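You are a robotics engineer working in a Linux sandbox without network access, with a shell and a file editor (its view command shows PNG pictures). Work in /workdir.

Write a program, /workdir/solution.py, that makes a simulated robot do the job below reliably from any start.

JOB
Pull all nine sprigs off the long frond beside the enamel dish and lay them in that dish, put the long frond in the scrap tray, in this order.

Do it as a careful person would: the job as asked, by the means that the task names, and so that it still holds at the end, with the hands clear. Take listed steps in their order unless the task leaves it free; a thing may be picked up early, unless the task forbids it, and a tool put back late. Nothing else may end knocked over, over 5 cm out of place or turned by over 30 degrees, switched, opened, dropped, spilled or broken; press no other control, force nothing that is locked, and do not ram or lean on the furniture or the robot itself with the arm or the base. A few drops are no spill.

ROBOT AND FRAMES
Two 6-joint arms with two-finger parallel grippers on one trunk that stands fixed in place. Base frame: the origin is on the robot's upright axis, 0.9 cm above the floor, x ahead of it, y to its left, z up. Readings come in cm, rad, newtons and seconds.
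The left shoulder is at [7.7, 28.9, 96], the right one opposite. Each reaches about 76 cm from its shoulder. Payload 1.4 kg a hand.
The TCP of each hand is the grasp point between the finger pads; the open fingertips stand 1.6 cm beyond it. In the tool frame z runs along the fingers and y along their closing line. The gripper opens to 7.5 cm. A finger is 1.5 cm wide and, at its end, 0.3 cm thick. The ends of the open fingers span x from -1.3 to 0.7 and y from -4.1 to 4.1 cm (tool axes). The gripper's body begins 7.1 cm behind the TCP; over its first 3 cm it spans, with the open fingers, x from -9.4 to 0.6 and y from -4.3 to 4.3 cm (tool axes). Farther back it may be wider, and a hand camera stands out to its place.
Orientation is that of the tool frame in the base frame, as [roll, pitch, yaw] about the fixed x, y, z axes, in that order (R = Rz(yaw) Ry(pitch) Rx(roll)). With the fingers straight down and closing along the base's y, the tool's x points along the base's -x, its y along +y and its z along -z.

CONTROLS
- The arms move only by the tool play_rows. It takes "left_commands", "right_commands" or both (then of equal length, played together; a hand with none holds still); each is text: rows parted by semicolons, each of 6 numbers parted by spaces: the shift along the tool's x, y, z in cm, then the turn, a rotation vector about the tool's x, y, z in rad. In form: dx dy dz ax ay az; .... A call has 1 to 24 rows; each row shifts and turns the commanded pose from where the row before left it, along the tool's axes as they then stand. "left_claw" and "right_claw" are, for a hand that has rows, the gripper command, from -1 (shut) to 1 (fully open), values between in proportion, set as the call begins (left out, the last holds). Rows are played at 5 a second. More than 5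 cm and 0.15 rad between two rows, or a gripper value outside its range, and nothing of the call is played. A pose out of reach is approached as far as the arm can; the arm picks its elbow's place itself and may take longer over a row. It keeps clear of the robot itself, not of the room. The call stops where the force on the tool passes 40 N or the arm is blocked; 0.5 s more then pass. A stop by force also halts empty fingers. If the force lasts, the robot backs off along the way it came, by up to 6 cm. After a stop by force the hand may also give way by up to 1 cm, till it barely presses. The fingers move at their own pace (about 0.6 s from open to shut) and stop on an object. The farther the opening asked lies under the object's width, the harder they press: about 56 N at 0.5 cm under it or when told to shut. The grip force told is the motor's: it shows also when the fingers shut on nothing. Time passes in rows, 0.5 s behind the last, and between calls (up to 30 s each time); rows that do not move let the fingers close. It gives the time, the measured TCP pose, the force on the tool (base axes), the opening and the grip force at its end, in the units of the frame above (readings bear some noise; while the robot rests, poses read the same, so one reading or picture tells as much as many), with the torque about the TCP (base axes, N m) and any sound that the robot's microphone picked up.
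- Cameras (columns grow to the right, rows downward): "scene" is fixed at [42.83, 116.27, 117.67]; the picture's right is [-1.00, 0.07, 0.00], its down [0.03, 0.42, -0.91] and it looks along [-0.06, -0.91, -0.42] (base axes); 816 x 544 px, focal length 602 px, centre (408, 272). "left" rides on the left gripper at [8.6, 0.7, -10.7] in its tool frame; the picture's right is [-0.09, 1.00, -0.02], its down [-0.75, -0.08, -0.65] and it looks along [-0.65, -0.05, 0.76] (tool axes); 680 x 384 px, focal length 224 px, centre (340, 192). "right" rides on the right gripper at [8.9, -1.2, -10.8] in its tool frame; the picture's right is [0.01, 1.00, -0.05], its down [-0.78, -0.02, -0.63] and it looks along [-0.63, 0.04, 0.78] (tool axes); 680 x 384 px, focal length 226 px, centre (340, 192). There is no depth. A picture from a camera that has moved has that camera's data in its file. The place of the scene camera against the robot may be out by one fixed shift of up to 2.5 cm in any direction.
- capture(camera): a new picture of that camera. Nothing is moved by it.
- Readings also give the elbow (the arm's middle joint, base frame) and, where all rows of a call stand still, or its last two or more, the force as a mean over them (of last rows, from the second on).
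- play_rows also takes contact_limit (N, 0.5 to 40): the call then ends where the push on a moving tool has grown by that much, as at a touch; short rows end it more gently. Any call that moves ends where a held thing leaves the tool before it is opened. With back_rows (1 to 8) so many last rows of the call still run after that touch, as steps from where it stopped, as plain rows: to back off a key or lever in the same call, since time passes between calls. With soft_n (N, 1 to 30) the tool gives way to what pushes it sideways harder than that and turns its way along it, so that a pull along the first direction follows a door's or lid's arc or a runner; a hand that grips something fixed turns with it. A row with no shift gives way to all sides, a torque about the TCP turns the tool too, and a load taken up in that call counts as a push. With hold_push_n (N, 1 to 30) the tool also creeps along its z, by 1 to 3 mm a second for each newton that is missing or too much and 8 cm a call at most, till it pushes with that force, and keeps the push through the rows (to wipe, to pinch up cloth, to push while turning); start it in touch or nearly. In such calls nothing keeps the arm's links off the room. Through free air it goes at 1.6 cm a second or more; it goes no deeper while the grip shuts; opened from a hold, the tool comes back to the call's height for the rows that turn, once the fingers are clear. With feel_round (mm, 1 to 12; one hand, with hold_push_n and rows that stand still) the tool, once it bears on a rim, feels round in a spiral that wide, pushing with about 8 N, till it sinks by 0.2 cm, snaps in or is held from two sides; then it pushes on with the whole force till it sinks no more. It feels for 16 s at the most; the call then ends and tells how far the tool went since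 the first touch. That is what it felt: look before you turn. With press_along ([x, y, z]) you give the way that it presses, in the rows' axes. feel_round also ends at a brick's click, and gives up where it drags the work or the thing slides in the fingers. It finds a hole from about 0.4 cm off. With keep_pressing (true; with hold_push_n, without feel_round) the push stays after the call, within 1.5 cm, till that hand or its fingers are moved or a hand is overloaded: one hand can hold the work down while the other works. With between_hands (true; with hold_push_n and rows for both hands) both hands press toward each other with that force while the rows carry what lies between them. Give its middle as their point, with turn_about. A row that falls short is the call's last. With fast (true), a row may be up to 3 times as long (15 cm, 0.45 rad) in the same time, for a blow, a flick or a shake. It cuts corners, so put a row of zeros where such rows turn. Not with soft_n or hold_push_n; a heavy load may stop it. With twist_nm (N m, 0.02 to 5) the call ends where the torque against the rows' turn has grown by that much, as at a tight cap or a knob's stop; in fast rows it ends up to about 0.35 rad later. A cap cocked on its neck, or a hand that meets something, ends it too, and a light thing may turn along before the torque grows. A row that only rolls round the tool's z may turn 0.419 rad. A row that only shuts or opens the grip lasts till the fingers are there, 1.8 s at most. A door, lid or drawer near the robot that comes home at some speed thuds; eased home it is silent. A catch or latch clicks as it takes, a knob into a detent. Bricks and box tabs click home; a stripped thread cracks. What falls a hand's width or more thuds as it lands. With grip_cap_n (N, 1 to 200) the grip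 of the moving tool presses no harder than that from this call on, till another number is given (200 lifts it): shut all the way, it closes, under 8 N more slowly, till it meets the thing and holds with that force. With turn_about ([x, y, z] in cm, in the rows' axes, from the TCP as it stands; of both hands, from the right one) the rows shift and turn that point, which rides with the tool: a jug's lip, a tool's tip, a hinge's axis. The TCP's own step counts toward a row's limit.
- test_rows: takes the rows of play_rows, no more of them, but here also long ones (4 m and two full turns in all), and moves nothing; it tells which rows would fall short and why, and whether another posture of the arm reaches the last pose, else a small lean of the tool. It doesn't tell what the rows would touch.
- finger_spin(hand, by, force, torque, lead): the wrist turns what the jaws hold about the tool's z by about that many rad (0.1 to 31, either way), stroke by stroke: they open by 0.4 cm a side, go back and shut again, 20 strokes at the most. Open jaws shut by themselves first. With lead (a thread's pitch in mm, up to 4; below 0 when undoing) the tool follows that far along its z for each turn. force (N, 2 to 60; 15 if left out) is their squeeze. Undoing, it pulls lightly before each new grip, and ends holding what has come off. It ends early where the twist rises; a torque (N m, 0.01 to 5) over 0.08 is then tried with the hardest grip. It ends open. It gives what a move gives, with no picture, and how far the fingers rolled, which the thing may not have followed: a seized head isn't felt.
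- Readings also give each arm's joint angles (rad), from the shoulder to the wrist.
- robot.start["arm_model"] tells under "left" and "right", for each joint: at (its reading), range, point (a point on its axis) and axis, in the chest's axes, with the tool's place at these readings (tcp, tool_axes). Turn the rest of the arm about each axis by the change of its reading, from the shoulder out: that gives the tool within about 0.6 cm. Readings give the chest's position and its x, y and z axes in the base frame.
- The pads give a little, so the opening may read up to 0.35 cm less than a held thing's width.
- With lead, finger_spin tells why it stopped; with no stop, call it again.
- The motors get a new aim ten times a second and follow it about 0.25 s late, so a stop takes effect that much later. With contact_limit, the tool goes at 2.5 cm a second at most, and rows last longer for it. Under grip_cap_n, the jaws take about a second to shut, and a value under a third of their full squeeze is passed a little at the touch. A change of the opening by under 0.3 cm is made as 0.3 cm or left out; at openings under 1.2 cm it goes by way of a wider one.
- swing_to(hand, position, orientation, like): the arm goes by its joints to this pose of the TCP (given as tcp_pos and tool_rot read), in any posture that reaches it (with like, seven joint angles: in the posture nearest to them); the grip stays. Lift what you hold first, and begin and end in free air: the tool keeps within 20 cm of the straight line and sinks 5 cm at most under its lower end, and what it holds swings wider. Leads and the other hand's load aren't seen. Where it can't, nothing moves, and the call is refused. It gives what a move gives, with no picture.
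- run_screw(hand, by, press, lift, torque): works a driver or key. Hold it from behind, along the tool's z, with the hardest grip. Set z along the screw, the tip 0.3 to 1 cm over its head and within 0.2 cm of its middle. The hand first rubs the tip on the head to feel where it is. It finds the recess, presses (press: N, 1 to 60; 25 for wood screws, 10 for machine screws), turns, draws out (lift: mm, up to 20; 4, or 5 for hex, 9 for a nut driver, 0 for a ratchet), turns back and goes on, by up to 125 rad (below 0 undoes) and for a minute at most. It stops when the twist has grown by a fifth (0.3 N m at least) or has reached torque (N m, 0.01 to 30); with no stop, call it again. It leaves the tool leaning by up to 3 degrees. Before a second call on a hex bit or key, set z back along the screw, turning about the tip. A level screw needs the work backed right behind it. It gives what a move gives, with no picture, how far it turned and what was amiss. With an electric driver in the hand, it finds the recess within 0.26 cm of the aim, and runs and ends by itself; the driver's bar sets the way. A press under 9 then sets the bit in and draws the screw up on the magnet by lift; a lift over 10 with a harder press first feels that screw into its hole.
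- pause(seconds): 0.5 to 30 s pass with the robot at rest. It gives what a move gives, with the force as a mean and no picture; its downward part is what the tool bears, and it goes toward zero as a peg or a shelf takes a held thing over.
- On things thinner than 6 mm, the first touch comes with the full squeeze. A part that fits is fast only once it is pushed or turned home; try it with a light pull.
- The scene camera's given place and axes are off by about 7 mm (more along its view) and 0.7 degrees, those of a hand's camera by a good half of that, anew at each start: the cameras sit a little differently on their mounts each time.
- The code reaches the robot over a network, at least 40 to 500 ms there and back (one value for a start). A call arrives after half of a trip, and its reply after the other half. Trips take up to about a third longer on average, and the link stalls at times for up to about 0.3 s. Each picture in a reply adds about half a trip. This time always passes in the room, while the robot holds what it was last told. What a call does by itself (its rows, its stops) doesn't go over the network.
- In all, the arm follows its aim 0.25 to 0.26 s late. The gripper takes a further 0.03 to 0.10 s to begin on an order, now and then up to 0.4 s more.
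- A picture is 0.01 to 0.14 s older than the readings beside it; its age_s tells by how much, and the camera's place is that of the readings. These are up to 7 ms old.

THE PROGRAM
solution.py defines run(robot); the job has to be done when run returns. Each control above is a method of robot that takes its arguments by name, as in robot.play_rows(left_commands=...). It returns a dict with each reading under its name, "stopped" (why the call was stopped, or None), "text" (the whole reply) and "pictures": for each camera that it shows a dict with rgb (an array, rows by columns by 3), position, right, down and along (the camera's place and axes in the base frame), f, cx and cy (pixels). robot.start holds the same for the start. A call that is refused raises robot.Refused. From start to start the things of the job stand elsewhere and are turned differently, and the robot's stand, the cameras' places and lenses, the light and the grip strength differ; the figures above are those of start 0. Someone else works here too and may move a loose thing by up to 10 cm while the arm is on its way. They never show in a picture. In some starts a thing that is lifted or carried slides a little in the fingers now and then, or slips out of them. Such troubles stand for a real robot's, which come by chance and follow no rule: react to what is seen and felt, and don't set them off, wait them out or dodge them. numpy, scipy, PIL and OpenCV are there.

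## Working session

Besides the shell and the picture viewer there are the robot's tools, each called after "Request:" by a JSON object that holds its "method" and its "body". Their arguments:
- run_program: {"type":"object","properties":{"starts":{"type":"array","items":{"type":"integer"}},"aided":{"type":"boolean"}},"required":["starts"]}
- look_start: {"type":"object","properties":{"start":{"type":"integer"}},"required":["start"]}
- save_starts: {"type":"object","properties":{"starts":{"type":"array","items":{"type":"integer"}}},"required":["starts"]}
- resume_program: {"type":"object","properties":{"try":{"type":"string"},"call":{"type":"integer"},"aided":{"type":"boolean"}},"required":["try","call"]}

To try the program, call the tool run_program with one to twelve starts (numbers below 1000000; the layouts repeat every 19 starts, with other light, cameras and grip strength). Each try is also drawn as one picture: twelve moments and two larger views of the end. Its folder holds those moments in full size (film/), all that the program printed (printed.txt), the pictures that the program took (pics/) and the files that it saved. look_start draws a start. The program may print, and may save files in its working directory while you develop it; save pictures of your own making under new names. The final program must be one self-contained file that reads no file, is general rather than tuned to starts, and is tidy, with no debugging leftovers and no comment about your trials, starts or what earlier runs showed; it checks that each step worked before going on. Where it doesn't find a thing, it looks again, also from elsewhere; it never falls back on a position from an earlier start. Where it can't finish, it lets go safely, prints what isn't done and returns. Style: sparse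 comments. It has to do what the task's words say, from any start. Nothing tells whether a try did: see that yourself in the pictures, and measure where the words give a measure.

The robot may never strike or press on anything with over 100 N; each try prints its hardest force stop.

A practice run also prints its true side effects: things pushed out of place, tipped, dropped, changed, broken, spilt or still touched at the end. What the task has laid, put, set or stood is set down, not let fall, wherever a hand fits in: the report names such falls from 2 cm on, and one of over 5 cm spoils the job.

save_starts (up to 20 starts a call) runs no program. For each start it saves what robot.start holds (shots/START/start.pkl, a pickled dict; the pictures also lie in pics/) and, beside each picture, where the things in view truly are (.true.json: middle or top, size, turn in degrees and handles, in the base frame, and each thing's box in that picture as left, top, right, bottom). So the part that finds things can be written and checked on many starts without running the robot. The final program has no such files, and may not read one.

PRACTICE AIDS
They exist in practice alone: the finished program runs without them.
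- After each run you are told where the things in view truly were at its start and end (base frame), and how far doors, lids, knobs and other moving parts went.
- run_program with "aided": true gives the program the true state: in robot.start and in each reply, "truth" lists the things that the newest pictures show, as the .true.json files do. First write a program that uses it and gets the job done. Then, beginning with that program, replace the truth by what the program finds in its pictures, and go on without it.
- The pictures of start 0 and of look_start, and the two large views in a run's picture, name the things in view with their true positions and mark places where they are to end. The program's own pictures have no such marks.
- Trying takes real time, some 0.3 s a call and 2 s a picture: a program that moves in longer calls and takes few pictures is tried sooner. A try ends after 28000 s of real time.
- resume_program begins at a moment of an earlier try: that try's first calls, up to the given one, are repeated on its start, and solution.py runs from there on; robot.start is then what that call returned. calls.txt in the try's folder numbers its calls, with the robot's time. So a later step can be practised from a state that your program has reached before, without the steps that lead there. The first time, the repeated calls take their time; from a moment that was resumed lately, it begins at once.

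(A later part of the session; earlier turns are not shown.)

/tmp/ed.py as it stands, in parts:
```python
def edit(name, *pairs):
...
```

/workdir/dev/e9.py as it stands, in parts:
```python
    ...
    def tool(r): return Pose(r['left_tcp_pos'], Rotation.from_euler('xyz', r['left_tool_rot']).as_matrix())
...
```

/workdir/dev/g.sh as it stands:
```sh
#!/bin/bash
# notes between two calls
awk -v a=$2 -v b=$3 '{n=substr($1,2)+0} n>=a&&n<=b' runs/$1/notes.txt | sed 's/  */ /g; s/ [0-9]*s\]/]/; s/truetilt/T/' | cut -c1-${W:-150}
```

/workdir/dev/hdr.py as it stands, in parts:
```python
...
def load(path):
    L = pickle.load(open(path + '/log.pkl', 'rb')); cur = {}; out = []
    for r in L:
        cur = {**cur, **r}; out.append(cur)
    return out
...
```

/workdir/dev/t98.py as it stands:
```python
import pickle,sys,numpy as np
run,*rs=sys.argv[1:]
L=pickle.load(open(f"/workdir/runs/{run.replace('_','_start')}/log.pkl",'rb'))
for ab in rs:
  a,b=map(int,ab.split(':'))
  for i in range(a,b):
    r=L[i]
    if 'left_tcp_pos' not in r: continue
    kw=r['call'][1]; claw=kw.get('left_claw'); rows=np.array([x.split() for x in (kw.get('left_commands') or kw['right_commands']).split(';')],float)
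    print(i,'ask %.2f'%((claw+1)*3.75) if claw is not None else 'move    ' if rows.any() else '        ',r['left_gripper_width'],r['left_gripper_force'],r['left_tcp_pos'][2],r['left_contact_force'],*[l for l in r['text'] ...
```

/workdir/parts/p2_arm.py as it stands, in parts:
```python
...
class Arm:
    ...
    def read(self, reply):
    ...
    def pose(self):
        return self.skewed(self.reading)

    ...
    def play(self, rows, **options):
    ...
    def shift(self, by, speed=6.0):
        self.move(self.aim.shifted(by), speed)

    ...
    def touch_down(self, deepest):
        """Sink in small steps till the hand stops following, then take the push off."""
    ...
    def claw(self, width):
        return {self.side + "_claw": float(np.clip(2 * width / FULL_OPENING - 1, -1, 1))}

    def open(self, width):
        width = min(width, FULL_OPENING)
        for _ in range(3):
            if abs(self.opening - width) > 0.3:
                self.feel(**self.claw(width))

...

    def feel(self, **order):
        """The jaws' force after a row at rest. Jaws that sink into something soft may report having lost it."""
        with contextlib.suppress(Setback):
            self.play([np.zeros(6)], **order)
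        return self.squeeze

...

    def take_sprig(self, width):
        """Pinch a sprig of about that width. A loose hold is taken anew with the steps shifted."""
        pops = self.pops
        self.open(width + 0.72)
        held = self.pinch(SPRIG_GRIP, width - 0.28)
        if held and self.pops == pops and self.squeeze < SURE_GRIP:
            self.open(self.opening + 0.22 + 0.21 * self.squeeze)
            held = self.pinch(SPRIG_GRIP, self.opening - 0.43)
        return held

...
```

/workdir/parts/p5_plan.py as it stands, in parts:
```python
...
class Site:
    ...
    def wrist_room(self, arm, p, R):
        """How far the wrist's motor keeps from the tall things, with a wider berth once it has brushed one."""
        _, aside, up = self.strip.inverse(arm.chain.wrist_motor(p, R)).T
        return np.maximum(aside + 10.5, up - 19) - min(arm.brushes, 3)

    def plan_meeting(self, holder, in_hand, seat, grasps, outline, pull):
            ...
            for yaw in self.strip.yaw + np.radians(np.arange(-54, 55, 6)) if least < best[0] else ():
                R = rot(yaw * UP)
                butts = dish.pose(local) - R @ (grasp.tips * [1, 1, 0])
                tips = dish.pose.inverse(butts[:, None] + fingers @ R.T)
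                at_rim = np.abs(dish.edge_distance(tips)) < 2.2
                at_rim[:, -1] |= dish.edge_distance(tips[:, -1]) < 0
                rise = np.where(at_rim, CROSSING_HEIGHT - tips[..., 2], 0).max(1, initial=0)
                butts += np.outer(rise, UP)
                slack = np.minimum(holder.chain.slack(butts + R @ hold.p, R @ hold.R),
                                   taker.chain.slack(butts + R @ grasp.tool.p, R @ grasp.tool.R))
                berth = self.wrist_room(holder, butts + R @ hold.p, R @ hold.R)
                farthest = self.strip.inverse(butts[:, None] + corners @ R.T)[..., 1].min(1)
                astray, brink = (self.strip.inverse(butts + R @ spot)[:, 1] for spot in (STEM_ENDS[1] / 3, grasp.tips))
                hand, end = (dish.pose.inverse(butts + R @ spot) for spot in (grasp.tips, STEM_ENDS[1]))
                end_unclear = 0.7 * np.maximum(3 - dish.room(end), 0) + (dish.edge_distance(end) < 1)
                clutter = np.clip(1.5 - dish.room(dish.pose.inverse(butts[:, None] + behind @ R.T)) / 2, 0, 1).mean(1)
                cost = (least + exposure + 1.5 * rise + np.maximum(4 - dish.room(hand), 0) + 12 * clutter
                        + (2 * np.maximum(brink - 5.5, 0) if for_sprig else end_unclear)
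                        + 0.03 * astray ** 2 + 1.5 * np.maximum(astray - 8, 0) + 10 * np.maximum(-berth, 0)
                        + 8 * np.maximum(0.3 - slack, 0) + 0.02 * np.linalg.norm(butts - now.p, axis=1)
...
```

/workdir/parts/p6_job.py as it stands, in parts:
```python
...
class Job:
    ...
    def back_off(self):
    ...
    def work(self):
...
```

```bash
cd /workdir && sed -n 1,400p parts/p6*.py
```

```text
# ---------------------------------------------------------------- the job

SPRIG_PULL = 2.4
# How far the frond may be from its expected pose: along, across, up; roll, pitch, yaw.
SLIGHT_DOUBT = np.array([0.8, 0.8, 0.5, 0.05, 0.03, 0.04])
WIDE_DOUBT = np.array([2.0, 2.0, 2.0, 0.15, 0.1, 0.1])
# Which of these a picture of the bare stem can tell.
FROM_ABOVE, FROM_BEHIND, FROM_ASIDE = np.maximum([[1, 1, 0, 0, 0, 1], [0, 1, 0, 0, 0, 1], [1, 1, 0, 0, 1, 0]], 0.02)
MOST_STEPS, MOST_SETBACKS_IN_A_ROW, MOST_TRIES, MOST_SEARCHES = 70, 5, 3, 6


class Job:
    def __init__(self, robot):
        self.left, self.right = Arm(robot, "left"), Arm(robot, "right")
        self.left.other, self.right.other = self.right, self.left
        self.site = Site()
        self.dish, self.tray = self.site.dish, self.site.tray
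        self.frond = self.holder = self.placing = self.seat = self.load = None
        self.attached, self.tried_grasps = list(range(len(SPRIG_ROOTS))), []
        self.tries, self.times_missed = np.zeros((2, len(SPRIG_ROOTS)))
        self.laid = self.setbacks = self.searches = 0
        self.located = self.gathered = False

    @property
    def bench(self):
        return self.dish.pose.p[2]

    @property
    def frond_pose(self):
        """While a hand holds the frond, its placing is kept in that hand's frame."""
        return self.holder.pose @ self.placing if self.holder else self.placing

    @property
    def scrapped(self):
        if self.holder or not (self.gathered and self.located):
            return False
        ends = (self.tray.pose.inverse @ self.placing)(STEM_ENDS)
        return self.tray.edge_distance(ends).max() < 0 and ends[:, 2].max() < self.tray.height / 2

    def set_frond(self, pose, holder):
        self.holder, self.placing = holder, holder.pose.inverse @ pose if holder else pose

    def check_hold(self):
        if self.holder and self.holder.empty:
            self.set_frond(self.holder.last_full @ self.placing, None)
            raise Setback("the frond slipped out of the hand")

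    # ---- finding things

    def find_dish(self):
        arm, heights = self.left, (71, 73, 75, 77, 79)
        pose = None if self.setbacks else self.dish.find(arm.look(), heights)
        for y in (10, 35, -10):
            pose = pose or self.dish.find(arm.look_at([45, y, 75], 0, 36), heights)
        if pose is None:
            raise Setback("the dish wasn't found")
        views = arm.calibrate([arm.look_at(pose.p, yaw, height + 2 * self.setbacks)
                               for yaw, height in ((-0.7, 26), (0, 30), (0.5, 26))])
        poses = [self.dish.find(view, heights) for view in views]
        if None in poses:
            raise Setback("the dish wasn't seen from every side")
        skew, self.dish.pose = wrist_skew(views, poses)
        arm.skew = arm.skew + skew
        self.dish.bench = self.tray.bench = self.bench
        note("dish", truth_error(self.dish.pose, name="enamel dish"))  #dbg

    def find_tray(self):
        arm, tray, height = self.left, self.tray, 30 + 2 * self.setbacks
        for beyond in (41, 52, 30):
            tray.pose = tray.find(arm.look_at(self.dish.pose.p + [0, beyond, 0], 0, height + 3), [self.bench])
            if tray.pose and tray.follow(arm.look_at(tray.pose.p, tray.pose.yaw - np.pi / 2, height)):
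                note("tray", truth_error(self.tray.pose, name="scrap tray"))  #dbg
                return
        tray.pose = None
        raise Setback("the scrap tray wasn't found")

    def search_frond(self, near):
        """Rough pose of the lying frond, and the arm that looks at it."""
        for aside in (0, -13, 13, -30, 30):
            spot = lifted(near[:2] + [0, aside], self.bench)
            arm = self.left if spot[1] > 0 and self.frond else self.right
            if abs(arm.other.pose.p[1] - spot[1]) < 35:
                arm.other.park(self.bench + 20)
            view = arm.look_at(spot, 0, 30 + 2 * self.setbacks, 0.4)
            if self.frond:
                self.follow_nearer_vessel(view)
            self.dish.mark_clutter(view)
            rough = spot_frond(view, spot, self.attached, self.placing and self.placing.yaw)
            if rough:
                return rough, arm
        raise Setback("the frond wasn't found")

    def learn_frond(self):
        rough, arm = self.search_frond(self.dish.pose.p - [0, 40, 0])
        middle = rough([18, 0, 0])
        rough = spot_frond(arm.look_at(middle, rough.yaw - 1.0, 28), middle, self.attached)
        if rough is None:
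            raise Setback("the frond wasn't found")
        stations = ((0, (5, 16, 26, 36)), (-np.pi / 2, (31, 13)), (-np.pi, (35, 25, 15, 4)))
        views = [arm.look_at(rough([along, 0, 0]), rough.yaw + turn, 20, 0.4)
                 for turn, places in stations for along in places]
        self.frond = Frond(arm.calibrate(views), rough)
        arm.skew = arm.skew + self.frond.skew
        self.set_frond(self.frond.pose, None)
        self.located = True
        row = self.tray.pose.p - middle
        self.site.strip = Pose.level(self.dish.pose.p, np.arctan2(row[1], row[0]))
        self.site.near_end = self.site.strip.inverse(self.frond.pose.p)[0]
        note("learnt", truth_error(self.frond.pose))  #dbg

    def locate_frond(self):
        self.placing, arm = self.search_frond(self.placing(STEM_MIDDLE))
        view = arm.look_at(self.placing(STEM_MIDDLE), self.placing.yaw % np.pi - np.pi / 2, 26)
        self.follow_nearer_vessel(view)
        for _ in range(2):
            if self.attached:
                self.sight_frond(view, WIDE_DOUBT)
            else:
                self.sight_stem(view, WIDE_DOUBT * FROM_ABOVE)
                self.placing = self.site.resting_pose(self.placing)
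        self.located = True
        note("located", truth_error(self.placing), "in tray frame", (self.tray.pose.inverse @ self.placing)([[0, 0, 0], [33, 0, 0]]).ravel(), "tray", truth_error(self.tray.pose, name="scrap tray"))  #dbg

    def sight(self, view, doubt, guesses, least_fit):
        """Bring the frond's pose up to date from a picture; guesses are lists of the sprigs that it may have."""
        self.check_hold()
        about = self.placing.inverse(FINGERTIP) if self.holder else STEM_MIDDLE
        for sprigs in guesses:
            pose, fit = self.frond.track(view, self.frond_pose, sprigs, about, doubt)
            note("    sight", fit, "x", self.frond.last[0][:3], np.degrees(self.frond.last[0][3:]).round(1), truth_error(pose), "tilt", np.degrees(pose.R[2, :2]).round(1))  #dbg
            if fit > least_fit:
                return self.set_frond(pose, self.holder)
        raise Setback("the frond isn't where it was expected")

    def sight_stem(self, view, doubt):
        self.dish.mark_clutter(view)
        self.sight(view, doubt, [[]], 0.55)

    def sight_frond(self, view, doubt=SLIGHT_DOUBT, least_fit=0.6):
        self.dish.mark_clutter(view)
        guesses = [self.attached] + [self.sprigs_seen(view)] * bool(self.holder)
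        self.sight(view, doubt * (1 if guesses[-1] else FROM_ABOVE), guesses, least_fit)
        seen = self.sprigs_seen(view)
        self.times_missed += 1
        self.times_missed[seen] = 0
        popped_unasked = self.left.pops + len(self.attached) > len(SPRIG_ROOTS)
        in_doubt = [sprig for sprig in self.attached if self.times_missed[sprig] < 3 and not popped_unasked]
        if seen != self.attached: note("ATTACHED", self.attached, "->", seen, in_doubt, self.frond.leafiness(view, self.frond_pose))  #dbg
        self.attached = sorted({*seen, *in_doubt})

    def sprigs_seen(self, view):
        return [sprig for sprig, leafy in enumerate(self.frond.leafiness(view, self.frond_pose))
                if (not leafy < 0.1 if sprig in self.attached else leafy > 0.25 and self.tries[sprig] < MOST_TRIES)]

    def follow_nearer_vessel(self, view):
        min(self.dish, self.tray, key=lambda vessel: np.linalg.norm(vessel.pose.p - view.tool.p)).follow(view)

    def follow_dish(self, arm, view):
        """Keep up with the dish; if it has gone from the picture, look from higher up."""
        if not self.dish.follow(view):
            for aside in (0, 12, -12):
                if self.dish.follow(arm.look_at(self.dish.pose.p + [0, aside, 0], 0, 28)):
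                    raise Setback("the dish was moved")
            raise Setback("the dish wasn't found")

    def follow_tray(self, view):
        view.count_as_hand(self.frond_pose(self.frond.outline([]) - STEM_RADIUS * UP), 0.7)
        return self.tray.follow(view)

    def survey(self):
        """Draw the frond back, and look over it and the dish from above."""
        self.draw_back()
        view = self.left.look_at(self.dish.pose([-15, 1, 0]), self.site.strip.yaw - 1.7, 33, 0.44)
        self.follow_dish(self.left, view)
        self.dish.take_stock(view)
        self.check_hold()
        try:
            self.sight_frond(view)
        except Setback:
            if self.setbacks < 1 and self.attached:
                self.sight_frond(self.holder.look(), WIDE_DOUBT)
                self.sight_frond(view)
            elif len(self.attached) > 2:
                raise
        return view

    # ---- handling the frond

    def line_up(self, arm, grasp, above, within):
        """Bring the hand to a height over a grasp on the frond, by its own camera."""
        goal = (self.frond_pose @ grasp.tool).shifted(above * UP)
        # A lying frond may have been pushed along, so that one pair of sprigs passes for the next.
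        least_fit = (0.72 if self.holder else 0.86) - 0.04 * self.setbacks if self.attached else 0.6
        for allowed in within * np.linspace(1, 2, 5):
            arm.settle(goal, within=0.68 * within)
            if arm is self.left and grasp.width < 1:
                self.sight_stem(arm.look(), SLIGHT_DOUBT * FROM_BEHIND)
            else:
                self.sight_frond(arm.look(), least_fit=least_fit)
            goal = (self.frond_pose @ grasp.tool).shifted(above * UP)
            miss = goal.inverse(arm.pose(FINGERTIP)) - FINGERTIP
            note("   line_up", above, miss, np.degrees(rotvec(goal.R.T @ arm.pose.R)).round(1))  #dbg
            if abs(miss[1]) < allowed and np.linalg.norm(miss) < 2.5 * allowed:
                return goal
        raise Setback(f"the {arm.side} hand didn't come into line")

    def close_in(self, arm, grasp, above=0.0):
        expected = self.frond_pose(grasp.tips)
        goal = self.line_up(arm, grasp, APPROACH_HEIGHT - above, 0.6)
        droop = (expected - self.frond_pose(grasp.tips))[2]
        if self.holder and droop > 0.6:
            self.holder.shift(droop * UP)
            goal = self.line_up(arm, grasp, APPROACH_HEIGHT, 0.6)
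        arm.settle(goal, within=0.2, tries=2)
        self.line_up(arm, grasp, above, 0.15)

    def grip_stem(self, arm):
        pose = self.frond_pose
        if not 0.1 < arm.grip(FIRST_STEM_GRIP) < 1.0:
            raise Setback(f"the {arm.side} hand missed the stem")
        note("   width", arm.opening)  #dbg
        return pose

    def pick_up_frond(self):
        pose, self.located = self.frond_pose, False
        options = [(grasp.cost + 10, self.right, grasp) for grasp in butt_grasps()]
        if not self.attached:
            options += [(grasp.cost + 5 * (not self.site.is_clear((pose @ grasp.tool).shifted(UP), grasp.opening)),
                         self.left, grasp) for grasp in middle_grasps() if self.left.slack(pose @ grasp.tool) > 0
                        and self.site.plan_scrapping(self.left, grasp.tool)]
        options = [(cost, arm, grasp) for cost, arm, grasp in options
                   if arm.slack((pose @ grasp.tool).shifted(2 * UP)) > 0.03]
        if not options:
            raise Setback("the frond is out of reach")
        _, arm, grasp = min(options, key=lambda option: option[0])
        note("pick", arm.side, grasp.tips, grasp.tool.R[:, 2])  #dbg
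        if np.linalg.norm(arm.other.pose.p - pose(grasp.tips)) < 45:
            arm.other.park(self.bench + 20)
        arm.move((pose @ grasp.tool).shifted(6 * UP))
        arm.open(grasp.opening)
        self.close_in(arm, grasp, 0.4)
        arm.touch_down((self.frond_pose @ grasp.tool).p[2] - 0.6)
        self.set_frond(self.grip_stem(arm), arm)
        self.seat = grasp.tool
        tip_up = -0.03 * bool(self.attached) * pose.R[:, 1]
        arm.move(arm.aim.turned(tip_up, arm.aim(FINGERTIP)).shifted(1.5 * UP), 3)
        arm.grip(STEM_GRIP)
        arm.shift(max(self.bench + CARRY_HEIGHT - self.frond_pose(grasp.tips * [1, 0, 0])[2], 0) * UP)
        self.sight_frond(arm.look())

    def carry_frond(self, pose):
        """Level the frond at the new height where it is, then take it there; going ahead, its tip is kept high."""
        now, hold = self.frond_pose, self.placing.inverse
        level = Pose.level(lifted(now.p[:2], pose.p[2]), now.yaw)
        if now([[0, 0, 0], [STEM_LENGTH, 8, 0], [STEM_LENGTH, -8, 0]])[:, 2].min() < pose.p[2] - 0.7:
            self.holder.settle(level @ hold, within=0.3, tries=2)
        if now.inverse(pose.p)[0] > 2:
            raised = Pose(0.6 * UP, rot([0, -0.06, 0])) @ hold
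            self.holder.move(pose @ raised, 12, [level @ raised] * 2)
        self.holder.settle(pose @ hold, 12, within=0.3, tries=2)

    def draw_back(self, through=None):
        """Take the frond away from the dish; given a spot, the stem keeps running through that."""
        if self.holder is not self.right:
            return
        now, hold = self.frond_pose, self.placing.inverse
        spots = [self.dish.pose([-17, 0, 0])] + [through] * (through is not None)
        rest = self.site.plan_rest(self.holder, hold, spots)
        if through is not None:
            way = [Pose.level(butt, np.arctan2(*(through - butt)[1::-1])) @ hold
                   if np.linalg.norm(through - butt) < STEM_LENGTH + 6 else rest @ hold
                   for butt in np.linspace(now.p, rest.p, 11)[1:]]
            self.holder.move(way[-1], 12, [tool for tool in way if np.linalg.norm(tool.p - way[-1].p) > 1])
        elif np.linalg.norm(rest.p - now.p) > 4:
            self.carry_frond(rest)

    def plan_meeting(self, grasps, pull=None):
        outline = self.frond.outline(self.attached)
        return self.site.plan_meeting(self.holder, self.placing, self.seat, grasps, outline, pull)

    def meet(self, pose, grasp):
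        """Bring the frond to a pose and the free hand over the grasp; who makes room goes first."""
        arm = self.holder.other
        note("MEET", arm.side, self.attached[-1:], "cost", grasp.cost, "at", self.dish.pose.inverse(pose(grasp.tips)), np.degrees(pose.yaw), "tips", grasp.tips, np.degrees(hand_yaw(grasp.tool)), grasp.tool.R[2, :2], "w", grasp.width, grasp.opening)  #dbg
        nearing = ((pose @ self.placing.inverse).p - self.holder.pose.p) @ (arm.pose.p - self.holder.pose.p) > 0
        tool = pose @ grasp.tool
        over_tip = None
        if arm is self.left and grasp.width < 1:
            over_tip = arm.viewpoint(pose([STEM_LENGTH, 0, 0]), hand_yaw(tool), 23)
            beside = pose([STEM_LENGTH - 5, 6, 2])
            tool = hand_at(beside, min(pose.yaw - np.pi / 2, arm.bearing(beside) + 1.4), 0.6)
        if not nearing:
            self.carry_frond(pose)
        arm.settle(tool.shifted(7 * UP), 16, within=1.0, tries=1)
        arm.open(grasp.opening)
        if nearing:
            self.carry_frond(pose)
        if over_tip:
            self.sight_stem(arm.look(), WIDE_DOUBT * FROM_ASIDE)
            # Coming from the same side to the look and to the grasp takes up the joints' play alike.
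            arm.move(over_tip, via=[over_tip.shifted(4 * pose.R[:, 0])])
            self.sight_stem(arm.look(), WIDE_DOUBT * FROM_ABOVE)
        self.close_in(arm, grasp)

    def hand_over(self, grasps):
        giver, taker = self.holder, self.holder.other
        plan = self.plan_meeting(grasps)
        if plan is None:
            raise Setback("the hands can't meet on the stem")
        _, pose, grasp = plan
        self.meet(pose, grasp)
        if self.setbacks:
            taker.shift(-0.7 * min(self.setbacks, 2) * UP)
        pose = self.grip_stem(taker)
        taker.grip(STEM_GRIP)
        self.set_frond(pose, taker)
        self.seat = grasp.tool
        giver.open(3)
        giver.shift(8 * np.sign((giver.pose.p - taker.pose.p) @ pose.R[:, 0]) * pose.R[:, 0] + 7 * UP, 8)

    def take_butt_back(self):
        self.hand_over(air_grasps([2.1], (-0.85, -0.7)))

    # ---- sprigs

    def pluck(self):
        self.survey()
        if not self.attached:
            return
        arm, sprig = self.left, self.attached[-1]
        hull, others = self.frond.hulls[sprig], self.frond.outline(self.attached[:-1])
        points = np.vstack([self.frond.leaves[sprig], lifted(SPRIG_ROOTS[sprig], STEM_RADIUS)])
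        grasps = edge_grasps(points, SPRIG_DIRECTIONS[sprig], others,
                             (0.25, 0.4, 0.55), (0, -0.15, 0.15, -0.3, 0.3), (0, 0.2, 0.4, 0.8))
        for grasp, tried in itertools.product(grasps, self.tried_grasps):
            grasp.cost += 1.5 * grasp.resembles(tried)
        plan = self.plan_meeting(grasps, SPRIG_PULL * SPRIG_DIRECTIONS[sprig])
        note("plan", sprig, plan and plan[0])  #dbg
        steep_hold = self.seat.R[0, 2] < 0.6
        if sprig < 6 and (plan is None or steep_hold and plan[0] > (3.5 if sprig < 4 else 13)):
            bare = max(self.frond.hulls[i][:, 0].max() for i in self.attached) + 5
            places = np.minimum(bare + np.arange(0, 10, 3), STEM_LENGTH - 1.5)
            return self.hand_over(air_grasps(places, (0.3, 0.5)))
        if plan is None:
            raise Setback("the hands can't meet at the next sprig")
        _, pose, grasp = plan
        self.tried_grasps.append(grasp)
        self.meet(pose, grasp)
        if sprig not in self.attached:
            raise Setback("the next sprig is no longer on the frond")
        outward = self.frond_pose.R @ SPRIG_DIRECTIONS[sprig]
        away = squared(arm.aim).shifted(SPRIG_PULL * outward)
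        self.pull_off(sprig, grasp, outward)
        self.load = arm, grasp, hull
        arm.move(away, 6, [Pose(lifted(away.p[:2], arm.aim.p[2]), arm.aim.R)])
        self.tries[sprig] = MOST_TRIES
        self.draw_back(self.frond_pose(grasp.tips * [1, -0.4, 0]))

    def pull_off(self, sprig, grasp, outward):
        """Pinch the sprig and work it loose till it pops: roll it, lift it, bend it tipward, draw the hands apart."""
        arm, pops = self.left, self.left.pops
        self.tries[sprig] += 1
        along, across, _ = self.frond_pose.R.T
        ahead, side = heading(hand_yaw(arm.aim)), SPRIG_DIRECTIONS[sprig, 1]
        roll = 0.2 * ahead * np.sign(np.cross(ahead, UP) @ (along + across / 2))
        tipward, swing, none = 1.7 * abs(side) * along, -0.1 * side * UP, np.zeros(3)
        pulls = [(arm, none, roll), (arm, UP, none), (arm, none, -1.6 * roll),
                 (arm, tipward - UP / 2, 0.6 * roll + swing), (arm, tipward, swing),
                 (arm, 3 * outward, none), *[(self.holder, -1.5 * outward, none)] * 4]
        done = 0  #dbg
        held = arm.take_sprig(grasp.width)
        width = arm.opening  #dbg
        for puller, pull, turn in pulls:
            if arm.pops > pops or not held or arm.pushing or self.holder.pushing:
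                break
            straight = puller.aim.shifted(pull)
            turned = straight.turned(turn, straight(PAD))
            with contextlib.suppress(Setback):
                puller.move(turned if puller.slack(turned) > 0.02 else straight, 3)
            held = arm.pinch(SLACK_GRIP if arm.pops > pops else SPRIG_GRIP)
            done += 1  #dbg
        note("   PULL", sprig, round(np.degrees(hand_yaw(grasp.tool))), round(float(grasp.width), 1), locals().get("width"), arm.opening, done, arm.pops - pops)  #dbg
        if arm.pops > pops or (arm.opening < NARROWEST_SPRIG and self.tries[sprig] > 1):
            self.attached.remove(sprig)
        if arm.pops == pops or not held:
            arm.open(grasp.opening)
            raise Setback("no sprig came away in the fingers")

    def lay(self):
        arm, grasp, hull = self.load

        def check_load():
            if not arm.pinch(SLACK_GRIP):
                self.load = None
                raise Setback("a sprig slipped out of the hand")

        check_load()
        self.draw_back()
        if self.holder is None:
            arm.other.park(self.bench + 20)
```

```bash
cd /workdir && sed -n '401,$p' parts/p6*.py
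```

```text
        place = self.site.plan_laying(arm, grasp, hull)
        if place is None:
            raise Setback("no place in the dish is within reach")
        note("  LAY", place(FINGERTIP), np.degrees(hand_yaw(self.dish.pose @ place)), place.R[2, 2])  #dbg
        planned = self.dish.pose @ place
        if self.dish.edge_distance(self.dish.pose.inverse(arm.pose.p)) > -3.5:
            arm.settle(hovering(squared(arm.aim), self.bench + CROSSING_HEIGHT), within=0.5, tries=1)
            arm.move(hovering(planned, self.bench + CROSSING_HEIGHT), 12)
        arm.settle(hovering(planned, self.bench + HOVER_HEIGHT), 12, within=0.6)
        self.follow_dish(arm, arm.look())
        tool = self.dish.pose @ place
        if np.linalg.norm(tool.p - planned.p) > 2.5:
            raise Setback("the dish was moved")
        arm.settle(hovering(tool, self.bench + HOVER_HEIGHT), within=0.35, tries=2)
        arm.shift((tool.p[2] - max(arm.aim.p[2], arm.pose.p[2])) * UP)
        check_load()
        note("   release", arm.pose.p - tool.p, arm.opening)  #dbg
        self.load = None
        self.laid += 1
        arm.open(max(arm.opening, grasp.width) + RELEASE)
        arm.move(hovering(arm.aim, self.bench + CROSSING_HEIGHT), 5)
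        arm.open(FULL_OPENING)
        arm.shift(4 * UP, 8)

    def gather(self):
        """Look for a sprig that has come to lie outside the dish, and pick it up."""
        if self.holder is self.left:
            self.bring_stem()
        arm = self.holder.other
        if arm is self.left:
            view = self.survey()
            if arm.pops < len(SPRIG_ROOTS) and not self.setbacks:
                self.sight_frond(self.holder.look())
        else:
            view = arm.look_at(self.dish.pose.p, 0, 28, 0.42)
            self.follow_dish(arm, view)
        if self.attached:
            return
        leaves = self.site.stray_leaves(view, self.dish.pose([0 if arm is self.left else -11, 0, 0]), 21)
        for along in (-26, -46):
            if leaves is None and self.laid < len(SPRIG_ROOTS):
                spot = self.site.strip([along, 0, 0])
                view = arm.look_at(spot, 0, 28, 0.42) if arm is self.right else view
                leaves = self.site.stray_leaves(view, spot, 18)
        self.searches += 1
        if leaves is not None and self.searches < MOST_SEARCHES:
            if self.pick_up_sprig(arm, leaves):
                return
            if arm is self.left:
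                return self.take_stem_over()
        if leaves is not None:
            print("Not done: a sprig outside the dish couldn't be picked up.")
        self.gathered = True

    def pick_up_sprig(self, arm, leaves):
        """False if the arm can't reach it."""
        bench = Pose(self.bench * UP)
        rim = bench.inverse(self.dish.pose(self.dish.edge))
        facing = np.arctan2(*(self.dish.pose.p - leaves.mean(0))[1::-1])
        grasp = None
        for height in (10, 4.5, 4.5):
            view = arm.look() if grasp else arm.look_at(leaves.mean(0), facing, 24, 0.2)
            seen = self.site.stray_leaves(view, leaves.mean(0) * [1, 1, 0] + bench.p, 4)
            if seen is None and grasp is None:
                raise Setback("a loose sprig went out of sight")
            if seen is not None and (grasp is None or len(seen) > 0.75 * len(leaves)):
                leaves = seen
            points = bench.inverse(leaves)
            grasps = edge_grasps(points, UP, rim, (0, 0.25, 0.5), (0, -0.15, 0.15), (0, 0.5, 1.0))
            grasps = grasps or edge_grasps(points, UP, rim[:0], (0.25, 0.5), [0], [0])
            note("STRAY", arm.side, self.dish.pose.inverse(leaves.mean(0)), len(leaves), len(grasps))  #dbg
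            grasps.sort(key=lambda way: way.cost + (3 * np.abs(way.tool.R - grasp.tool.R).max() if grasp
                                                    else -np.cos(hand_yaw(way.tool) - facing)))
            grasp = next((way for way in grasps if arm.slack(bench @ way.tool) > 0.06
                          and self.site.is_clear((bench @ way.tool).shifted(3 * UP), way.opening)), None)
            if grasp is None:
                return False
            arm.open(grasp.opening)
            arm.settle((bench @ grasp.tool).shifted(height * UP), 12, within=0.3)
        tool = bench @ grasp.tool
        on_rim = self.dish.edge_distance(self.dish.pose.inverse(tool.p)) < 2.5
        arm.settle(tool.shifted((3.5 if on_rim else 1.2) * UP), within=0.3, tries=1)
        arm.touch_down(tool.p[2])
        if not arm.take_sprig(grasp.width + 0.4):
            raise Setback("the fingers shut on no sprig")
        self.load = arm, grasp, convex(leaves[:, :2])
        self.laid -= self.laid == len(SPRIG_ROOTS)
        arm.move(hovering(arm.aim, self.bench + CROSSING_HEIGHT), 6)
        return True

    # ---- the stem

    def take_stem_over(self):
        if self.setbacks > 1:
            self.survey()
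        grasps = air_grasps(STEM_LENGTH / 2 + np.arange(0, 10, 3), (0.3, 0.15, 0.45))
        self.hand_over([grasp for grasp in grasps if self.site.plan_scrapping(self.left, grasp.tool)])

    def bring_stem(self):
        """Carry the stem to where the camera sees the tray's near end; gives the tool's pose in the tray."""
        arm, hold, strip = self.left, self.placing.inverse, self.site.strip
        place = self.site.plan_scrapping(arm, hold)
        if place is None:
            raise Setback("the scrap tray is out of reach")
        self.right.park(self.bench + 20)
        short = (self.tray.pose @ place).shifted(strip.R @ [-14, 0, 4.6])
        if np.linalg.norm(short.p - arm.pose.p) > 3:
            arm.settle(Pose(lifted(arm.pose.p[:2], short.p[2]), arm.aim.R), within=0.4, tries=2)
        for along, yaw in ((-6, -np.pi / 2), (6, -0.5)):
            turning = strip @ Pose.level([along, 5, 0], yaw) @ upright(hold)
            if hand_yaw(turning) - hand_yaw(arm.pose) > 0.3 and strip.inverse(arm.pose.p)[0] < along:
                arm.move(Pose(lifted(turning.p[:2], short.p[2] + 0.4), turning.R), 12)
        arm.settle(short, 10, within=0.6, tries=1)
        self.check_hold()
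        return place

    def scrap_stem(self):
        arm, place = self.left, self.bring_stem()
        planned = self.tray.pose @ place
        if not self.follow_tray(arm.look()):
            spot = self.tray.pose([4 * self.setbacks - 6, 0, 0])
            if not self.follow_tray(arm.look_at(spot, self.tray.pose.yaw - 1.0, 34)):
                raise Setback("the scrap tray wasn't found")
            self.bring_stem()
        note("tray", truth_error(self.tray.pose, name="scrap tray"), "stem", truth_error(self.frond_pose))  #dbg
        tool = self.tray.pose @ place
        if np.linalg.norm(tool.p - planned.p) > 3:
            raise Setback("the scrap tray was moved")
        arm.settle(tool.shifted(4.6 * UP), 10, within=0.25)
        arm.settle(tool.shifted(0.4 * UP), within=0.3, tries=1)
        arm.touch_down(tool.p[2] - 0.3)
        note("stem", truth_error(self.frond_pose))  #dbg
        self.check_hold()
        self.set_frond(self.frond_pose, None)
        arm.open(arm.opening + 0.45)
        arm.open(2.0)
        arm.shift(8 * UP, 8)

    # ---- the order of work

    def next_step(self):
        if self.frond is None:
            return self.learn_frond if self.tray.pose else self.find_tray if self.dish.pose else self.find_dish
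        if self.load:
            return self.lay
        if self.holder is None:
            return self.pick_up_frond if self.located else self.locate_frond
        if self.attached:
            return self.pluck if self.holder is self.right else self.take_butt_back
        if not self.gathered:
            return self.gather
        return self.scrap_stem if self.holder is self.left else self.take_stem_over

    def back_off(self):
        for arm in (self.left, self.right):
            laden = self.load and self.load[0] is arm
            rise = self.bench + (6 if laden else 14) - arm.pose.p[2] if self.dish.pose else 0
            if arm is not self.holder and rise > 1:
                if not laden:
                    arm.open(max(arm.opening + 0.5, 2.5))
                arm.shift(rise * UP, 8)

    def work(self):
        for _ in range(MOST_STEPS):
            try:
                self.check_hold()
                if self.setbacks:
                    self.back_off()
                note("==", self.next_step().__name__)  #dbg
                self.next_step()()
                self.setbacks = 0
            except Setback as setback:
                note("SETBACK", setback)  #dbg
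                self.setbacks += 1
                if self.setbacks > MOST_SETBACKS_IN_A_ROW:
                    raise
            if self.scrapped:
                return
        raise Setback("too many steps had to be repeated")

    def let_go(self):
        """Set down whatever the hands hold, and take them clear."""
        self.back_off()
        with contextlib.suppress(Setback):
            self.draw_back()
        for arm in {self.holder, self.load and self.load[0]} - {None}:
            arm.shift(min(self.bench + 5.5 - arm.pose.p[2], 0) * UP)
            arm.touch_down(self.bench + 2)
            arm.open(arm.opening + 1.5)
        self.holder = self.load = None
        self.back_off()


def run(robot):
    job = Job(robot)
    STATE["job"] = job  #dbg
    try:
        job.work()
    except (Setback, robot.Refused) as trouble:
        note("FAILED", trouble)  #dbg
        sprigs = "" if job.gathered else "not all sprigs are in the dish, and "
        print(f"Not done: {sprigs}the frond isn't in the scrap tray ({trouble}).")
        with contextlib.suppress(Setback, robot.Refused):
            job.let_go()
```

```bash
cd /workdir && python3 dev/t98.py 072_163 295:352; cat dev/ed.py; cat dev/t99.py | head -60
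```

```text
296 move     7.47 0.0 87.83 [1.1, 0.0, 0.5] 
297 ask 6.96 6.97 0.1 87.8 [-1.2, -0.1, 0.4] 
298 move     6.97 0.0 87.81 [0.9, -0.2, 0.4] 
299 move     6.97 0.1 87.81 [-0.6, -0.3, -0.5] 
300 move     6.97 0.0 84.71 [1.9, -1.4, 0.1] 
301 move     6.97 0.1 84.35 [0.4, 0.2, 0.7] 
303 move     6.97 0.1 84.37 [-0.2, 1.5, -0.1] 
304 move     6.97 0.0 84.56 [0.1, 1.4, 0.6] 
305 move     6.97 0.1 81.41 [0.8, 0.5, -0.4] 
306 move     6.97 0.1 80.91 [-0.5, -0.1, -0.1] 
308 ask 5.31 5.26 0.1 80.94 [-0.2, -0.2, 0.2] 
309 ask 5.06 4.96 0.0 80.55 [0.7, -0.3, 0.0] 
310 ask 4.76 4.67 0.4 80.54 [-0.3, 0.1, -1.0] 
311 ask 4.47 4.39 0.8 80.55 [-0.1, 0.3, 0.8] STOP
312 ask 4.19 3.93 4.2 80.55 [0.7, -0.3, -0.2] STOP
313          4.2 0.0 80.56 [-0.6, 0.2, 0.3] 
314          4.21 0.8 80.55 [-0.4, 0.8, -0.6] 
315          4.21 0.3 80.55 [0.0, -0.1, -0.1] 
316          4.21 0.4 80.55 [-0.2, 0.3, 0.1] 
317          4.21 0.8 80.55 [-0.2, -0.9, 0.5] 
318 ask 4.01 3.94 2.0 80.55 [0.6, 0.8, -1.1] STOP
319          3.94 1.7 80.55 [-0.2, 0.1, 0.3] 
320          3.94 1.5 80.55 [-0.1, -0.1, 0.0] 
321          3.94 1.7 80.55 [0.1, 0.5, 0.7] 
322          3.94 1.8 80.55 [0.4, 0.2, -0.6] 
323          3.94 1.3 80.55 [0.2, 0.5, -0.3] 
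324 move     3.94 1.8 80.21 [1.4, -1.9, 1.0] 
325          3.94 1.8 80.19 [0.9, -1.7, 0.2] 
326          3.94 2.6 80.19 [1.0, -1.7, -0.3] 
327          3.94 1.9 80.19 [1.1, -1.2, -0.3] 
328          3.94 2.5 80.19 [0.5, -0.8, -0.6] 
329          3.94 2.1 80.19 [0.7, -0.7, 0.1] 
330 move     3.94 1.9 80.55 [0.0, 0.0, -0.9] 
331          3.94 1.5 80.52 [0.4, 0.8, -0.6] 
332          3.94 2.2 80.52 [0.3, 0.3, -0.7] 
333          3.94 2.0 80.52 [0.8, 0.3, 0.2] 
334          3.94 2.1 80.52 [-0.5, 0.6, -1.2] 
335          3.94 2.1 80.52 [0.3, 0.0, -0.8] 
336 move     3.93 1.1 81.66 [-2.4, 0.3, -0.4] 
337          3.93 1.2 81.68 [-0.5, 0.3, 0.0] 
338          3.93 1.1 81.68 [-0.3, 0.7, 0.0] 
339          3.93 1.4 81.68 [-1.2, 1.0, 0.0] 
340          3.93 1.3 81.68 [-0.9, 0.6, 0.0] 
341          3.93 1.3 81.68 [-1.2, 0.4, 0.1] 
342 move     3.94 1.3 80.93 [-2.1, 0.8, 0.7] heard: pop 
343          3.93 1.3 80.95 [-1.2, -0.1, -0.8] 
344          3.93 1.3 80.95 [0.5, 0.5, 0.5] 
345          3.93 0.8 80.95 [-0.1, 0.4, 0.2] 
346          3.93 1.0 80.95 [-0.1, -0.3, -1.4] 
347          3.93 1.3 80.95 [0.3, 0.3, -0.4] 
348 move     3.93 0.4 80.92 [-1.7, 1.8, 1.3] 
349 move     3.93 1.3 80.88 [-0.2, 1.1, -0.4] 
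350          3.93 0.8 80.88 [-0.1, 0.9, -0.7] 
351          3.93 1.4 80.88 [-0.3, 0.7, 0.3] 
def edit(name, *pairs):
    import glob
    p=glob.glob(f'/workdir/parts/{name}*')[0] if '/' not in name else name; s=open(p).read()
    for a,b in zip(pairs[::2],pairs[1::2]):
        if isinstance(a,tuple):
            i=s.index(a[0]); j=s.index(a[1],i); s=s[:i]+b+s[j:]
        else:
            assert s.count(a)==1,(s.count(a),a); s=s.replace(a,b)
    open(p,'w').write(s)
import pickle,sys,numpy as np,glob,os,collections
rows=[]
for run in sorted(glob.glob('runs/06[0-9]*')+glob.glob('runs/07[12]*')):
    if not os.path.exists(run+'/log.pkl'): continue
    L=pickle.load(open(run+'/log.pkl','rb'))
    for i in range(2,len(L)-5):
        r=L[i]; kw=r['call'][1]
        if kw.get('grip_cap_n')==200 and 'left_claw' in kw and 'left_gripper_width' in L[i-1]:
            w0=L[i-1]['left_gripper_width']; ask=(kw['left_claw']+1)*3.75
            rest=[]
            for j in range(i+1,i+6):
                if 'left_claw' in L[j]['call'][1] or 'left_gripper_width' not in L[j]: break
                rest.append((L[j]['left_gripper_width'],L[j]['left_gripper_force']))
            rest=np.median(rest,0) if rest else (np.nan,np.nan)
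            rows.append((run[5:].replace('start',''),i,w0,L[i-1]['left_gripper_force'],ask,r['left_gripper_width'],r['left_gripper_force'],bool(r['stopped']),r['t']-L[i-1]['t'],*rest))
pickle.dump(rows,open('/tmp/steps.pkl','wb'))
c=collections.defaultdict(list)
for r in rows: c[r[0]].append(r)
for k,v in c.items():
    odd=[r for r in v if r[2]-r[5]>.38]
    print(k,len(v),'stops',sum(r[7] for r in v),'dt %.2f'%np.median([r[8] for r in v]),*[f"{r[1]}:{r[2]}>{r[5]}@{r[6]}>{r[9]}{'S'*r[7]}" for r in odd])
```

```bash
cd /workdir && cp -r parts old/v13 && cat > /tmp/e1.py <<'EOF'
exec(open('/workdir/dev/ed.py').read())
edit('p2', ('    def feel(self, **order):', '    def take_sprig'), '''    def rest(self, **order):
        """A row at rest. True if it reports a lost hold, as it may when both pads sink into something soft."""
        try:
            self.play([np.zeros(6)], **order)
        except Setback:
            return True
        return False

    def feel(self):
        self.rest()
        return self.squeeze

    def pinch(self, force, widest=FULL_OPENING):
        """Close on a sprig by the smallest steps till it pushes back; a capped grip would overshoot and crush it."""
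        width, touching = self.opening, False
        for _ in range(18):
            if self.opening < NARROWEST_SPRIG:
                break
            if touching or self.opening < widest:
                self.squeeze = np.median([self.feel() for _ in range(5)])
                if self.squeeze > force:
                    return True
            width = min(self.opening - 0.2, width - 0.015)
            touching = self.rest(grip_cap_n=UNCAPPED, **self.claw(width))
        return False

''', "                self.feel(**self.claw(width))", "                self.rest(**self.claw(width))")
edit('p5', '''                slack = np.minimum(holder.chain.slack(butts + R @ hold.p, R @ hold.R),
                                   taker.chain.slack(butts + R @ grasp.tool.p, R @ grasp.tool.R))
                berth = self.wrist_room(holder, butts + R @ hold.p, R @ hold.R)
''', '''                arms = [(arm, butts + R @ tool.p, R @ tool.R) for arm, tool in ((holder, hold), (taker, grasp.tool))]
                slack = np.min([arm.chain.slack(*tool) for arm, *tool in arms], 0)
                berth = np.min([self.wrist_room(arm, *tool) for arm, *tool in arms], 0)
''')
edit('p6', ('    def back_off(self):', '    def work(self):'), '''    def back_off(self):
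        for arm in (self.left, self.right):
            laden = self.load and self.load[0] is arm
            rise = self.bench + (6 if laden else 14) - arm.pose.p[2] if self.dish.pose else 0
            if arm is not self.holder and rise > 1:
                if not laden:
                    arm.open(max(arm.opening + 0.5, 2.5))
                with contextlib.suppress(Setback):
                    arm.shift(rise * UP, 8)

''', '''            arm.shift(min(self.bench + 5.5 - arm.pose.p[2], 0) * UP)
            arm.touch_down(self.bench + 2)
''', '''            with contextlib.suppress(Setback):
                arm.shift(min(self.bench + 5.5 - arm.pose.p[2], 0) * UP)
                arm.touch_down(self.bench + 2)
''')
EOF
python3 /tmp/e1.py && grep -n "feel(" parts/* ; cat dev/m.sh; W=170 bash dev/g.sh 072_start167 0 2000 | grep -n -i "MEET\|SETBACK\|==" | tail -30
```

```text
parts/p2_arm.py:219:    def feel(self):
parts/p2_arm.py:230:                self.squeeze = np.median([self.feel() for _ in range(5)])
cd /workdir
(python3 dev/mock.py $1 0 1 2 3 4 5 6 7 8 9 > /tmp/m1 2>&1 &  python3 dev/mock.py $1 10 11 12 13 14 15 16 17 18 > /tmp/m2 2>&1; wait); cat /tmp/m1 /tmp/m2 | sed 's/pluck.frond-left:1.1[0-9]*//; s/learn_frond.bowl right:[-0-9.]*//' | cut -c1-230 | head -${H:-45}
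28:[57] MEET left [8] cost 0.0 at [-9. 0. 4.39] 100.35 tips [36.8 0.19 -0.21] 175.0 [-0.25 0. ] w 4.64 7.04
37:[117] == lay
40:[135] == pluck
43:[137] MEET left [7] cost 0.0 at [-9. -1.5 3.89] 88.35 tips [31.81 3.1 -0.71] -115.0 [-0.25 0. ] w 4.92 6.43
50:[166] == lay
53:[184] == pluck
56:[186] MEET left [6] cost 0.0 at [-9. 4.5 4.34] 118.35 tips [31.3 -2.57 -0.26] 110.0 [-0.25 0. ] w 4.66 6.0
63:[231] == lay
66:[249] == pluck
69:[251] MEET left [5] cost 0.0 at [-9. 0. 4.1] 88.35 tips [24.87 3.38 -0.5 ] -115.0 [-0.25 0. ] w 4.6 6.74
78:[299] == lay
81:[317] == pluck
84:[319] MEET left [4] cost 0.0 at [-9. 4.5 3.94] 124.35 tips [24.53 -3.25 -0.66] 105.0 [-0.25 0. ] w 5.37 7.27
91:[354] == lay
94:[372] == pluck
97:[374] MEET left [3] cost 0.0 at [-24. 4.5 4.01] 112.35 tips [25.29 0. -0.59] -180.0 [-0.3 0. ] w 0.6 2.4
109:[394] == take_butt_back
110:[394] MEET right [3] cost 0.0 at [-22.5 0. 5.32] 118.35 tips [2.1 0. 0.18] -180.0 [0.75 0. ] w 0.6 2.4
113:[403] SETBACK the right arm brushed against something
114:[405] SETBACK the right arm brushed against something
115:[407] == take_butt_back
116:[407] MEET right [3] cost 0.0 at [-21. 0. 4.78] 118.35 tips [2.1 0. 0.18] -180.0 [0.75 0. ] w 0.6 2.4
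117:[411] SETBACK the right arm brushed against something
118:[413] SETBACK the right arm brushed against something
119:[415] == take_butt_back
120:[415] MEET right [3] cost 0.0 at [-19.5 0. 4.78] 118.35 tips [2.1 0. 0.18] -180.0 [0.75 0. ] w 0.6 2.4
121:[419] SETBACK the right arm brushed against something
122:[421] == take_butt_back
123:[421] MEET right [3] cost 0.0 at [-19.5 0. 4.78] 118.35 tips [2.1 0. 0.18] -180.0 [0.75 0. ] w 0.6 2.4
124:[423] SETBACK the right arm brushed against something
```

```bash
cd /workdir && time bash dev/m.sh none; sed -n 1,30p dev/mock.py | cut -c1-200
```

```text
0 in dish 9 stem -2.4 regrips 1 718s 572 calls 72 pics cpu 32 pluck/hands:1.65 pluck/front:-14.23
1 in dish 9 stem -2.4 regrips 1 726s 575 calls 72 pics cpu 24  take_butt_back/bowl left:-0.82 pluck/bowl frond:-0.55 pluck/hands:1.5
2 in dish 9 stem -2.4 regrips 1 733s 583 calls 72 pics cpu 26  pluck/hands:1.65
3 in dish 9 stem -2.4 regrips 1 726s 576 calls 72 pics cpu 26 pick_up_frond/frond-rim:1.19 pluck/hands:1.62
4 in dish 9 stem -2.4 regrips 1 735s 582 calls 72 pics cpu 34 pluck/hands:0.67 pluck/front:-13.56 pluck/frond-left:0.93
5 in dish 9 stem -2.4 regrips 1 712s 573 calls 72 pics cpu 26 lay/rim left:0.22 pluck/bowl frond:-0.51 pluck/frond-left:0.93 pluck/hands:1.5 pluck/tip-rim left:1.03
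6 in dish 9 stem -2.4 regrips 1 725s 581 calls 72 pics cpu 25  pluck/hands:1.62
7 in dish 9 stem -2.4 regrips 1 715s 577 calls 72 pics cpu 25 pluck/frond-left:0.93 pluck/hands:1.56
8 in dish 9 stem -2.4 regrips 1 699s 565 calls 72 pics cpu 25 pluck/hands:1.94
9 in dish 9 stem -2.4 regrips 1 717s 572 calls 72 pics cpu 26  pick_up_frond/frond-rim:1.13 pluck/bowl frond:-0.59 pluck/hands:1.56
10 in dish 9 stem -2.4 regrips 1 726s 578 calls 72 pics cpu 31 take_butt_back/bowl left:-0.89 pluck/hands:1.62
    pluck SETBACK no sprig came away in the fingers
    pluck SETBACK no sprig came away in the fingers
    gather ATTACHED [] -> [0] [] [0.7 0.  0.  0.  0.  0.  0.  0.  0. ]
    pluck SETBACK no sprig came away in the fingers
11 in dish 8 stem -2.4 regrips 1 895s 765 calls 78 pics cpu 59 pluck/hands:1.46 lay/frond-left:0.92 take_butt_back/front:-13.28 pluck/front:-12.18  scrap_stem/frond-rim:0.16
12 in dish 9 stem -2.4 regrips 1 717s 573 calls 72 pics cpu 27 pluck/hands:1.65
13 in dish 9 stem -2.4 regrips 1 712s 571 calls 72 pics cpu 26  pick_up_frond/bowl frond:-0.66 pluck/hands:1.5
14 in dish 9 stem -2.4 regrips 1 709s 571 calls 72 pics cpu 28 pick_up_frond/bowl frond:-0.74 pluck/bowl frond:-1.4 pluck/hands:1.5
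15 in dish 9 stem -2.4 regrips 1 725s 576 calls 72 pics cpu 24 pluck/front:-11.13 pluck/hands:1.5
16 in dish 9 stem -2.4 regrips 1 713s 573 calls 72 pics cpu 28 pluck/hands:1.57
17 in dish 9 stem -2.4 regrips 1 731s 581 calls 72 pics cpu 24 pluck/hands:1.94
18 in dish 9 stem -2.4 regrips 1 705s 567 calls 72 pics cpu 28 pick_up_frond/front:-13.02 pluck/front:-13.56 take_butt_back/front:-11.66 pluck/frond-left:0.93 pluck/hands:1.94
# logic-level mock: true perception, kinematic grasping, clearance checks
exec(open('/workdir/dev/t12.py').read())
import traceback,functools,os
STATE={};VERB=[False]
def truth_error(*a,**k): return ''
def note(*a):
    if VERB[0] or str(a[0]).split()[0] in('SETBACK','FAILED','ATTACHED','STRAY'): print('   ',W.step,*[round(float(x),2) if isinstance(x,float) else x for x in a])
    if a[0]=='==': W.step=a[1];W.steps.append(a[1])
class World:
    class Refused(Exception): pass
    def __init__(s,n,faults):
        s.start=pickle.load(open(f'shots/{n}/start.pkl','rb'));s.start.setdefault('text','')
        l,r,s.site,fr=layout(n);s.arm={'left':l,'right':r};s.pose={k:a.reading for k,a in s.arm.items()};s.w={'left':7.5,'right':7.5}
        s.bowls={'bowl':(np.array([4,-27.5,6.5]),[31.6,31,11.1],0),**pickle.load(open('/workdir/dev/bowls.pkl','rb'))[n%19]};s.frond=fr;s.z=fr.p[2];s.holds={};s.loose={};s.carry={};s.t=0;s.calls=0;s.p
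    att=property(lambda s:[i for i in range(9) if i not in s.loose])
    def flag(s,what,v,lim):
        k=(s.step,what)
        if v<lim-float(os.environ.get('D',.9)) and '-f' in sys.argv: print('FLAG',k,len(s.att),round(v,1),*[(n,s.site.strip.inverse(P.p).round(1),round(np.degrees(hand_yaw(P))),P.R[:,2].round(2)) for 
        if v<lim: s.seen[k]=min(s.seen.get(k,9),round(float(v),2))
    def drop(s):
        p=s.site.resting_pose(s.frond);s.frond=p
    def check(s,side):
        P=s.pose[side];H=HandShape(s.w[side]);o='left' if side=='right' else 'right';HO=HandShape(s.w[o])
        s.flag('reach '+side,s.arm[side].chain.slack(P.p,P.R),-.02)
        s.flag('hands',min(H.distance(P,s.pose[o](HO.points)),HO.distance(s.pose[o],P(H.points))),2)
        s.flag('bench '+side,P(H.points)[:,2].min()-s.z,-.5)
        rims=np.vstack([v.pose(v.edge) for v in(s.site.dish,s.site.tray)]);s.flag('rim '+side,min(H.distance(P,rims),np.linalg.norm(rims-P(FINGERTIP),axis=1).min()),.3)
        pts=s.frond(F.outline(s.att)[::8]+.5*UP)
        m=s.site.strip.inverse(s.arm[side].chain.wrist_motor(P.p,P.R))
        for c,size,_ in s.bowls.values(): s.flag('motor '+side,max(np.linalg.norm((m-c)[:2])-size[0]/2,m[2]-3.5-c[2]-size[2]/2),1)
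real	4m36.438s
user	9m0.475s
sys	0m0.872s
```

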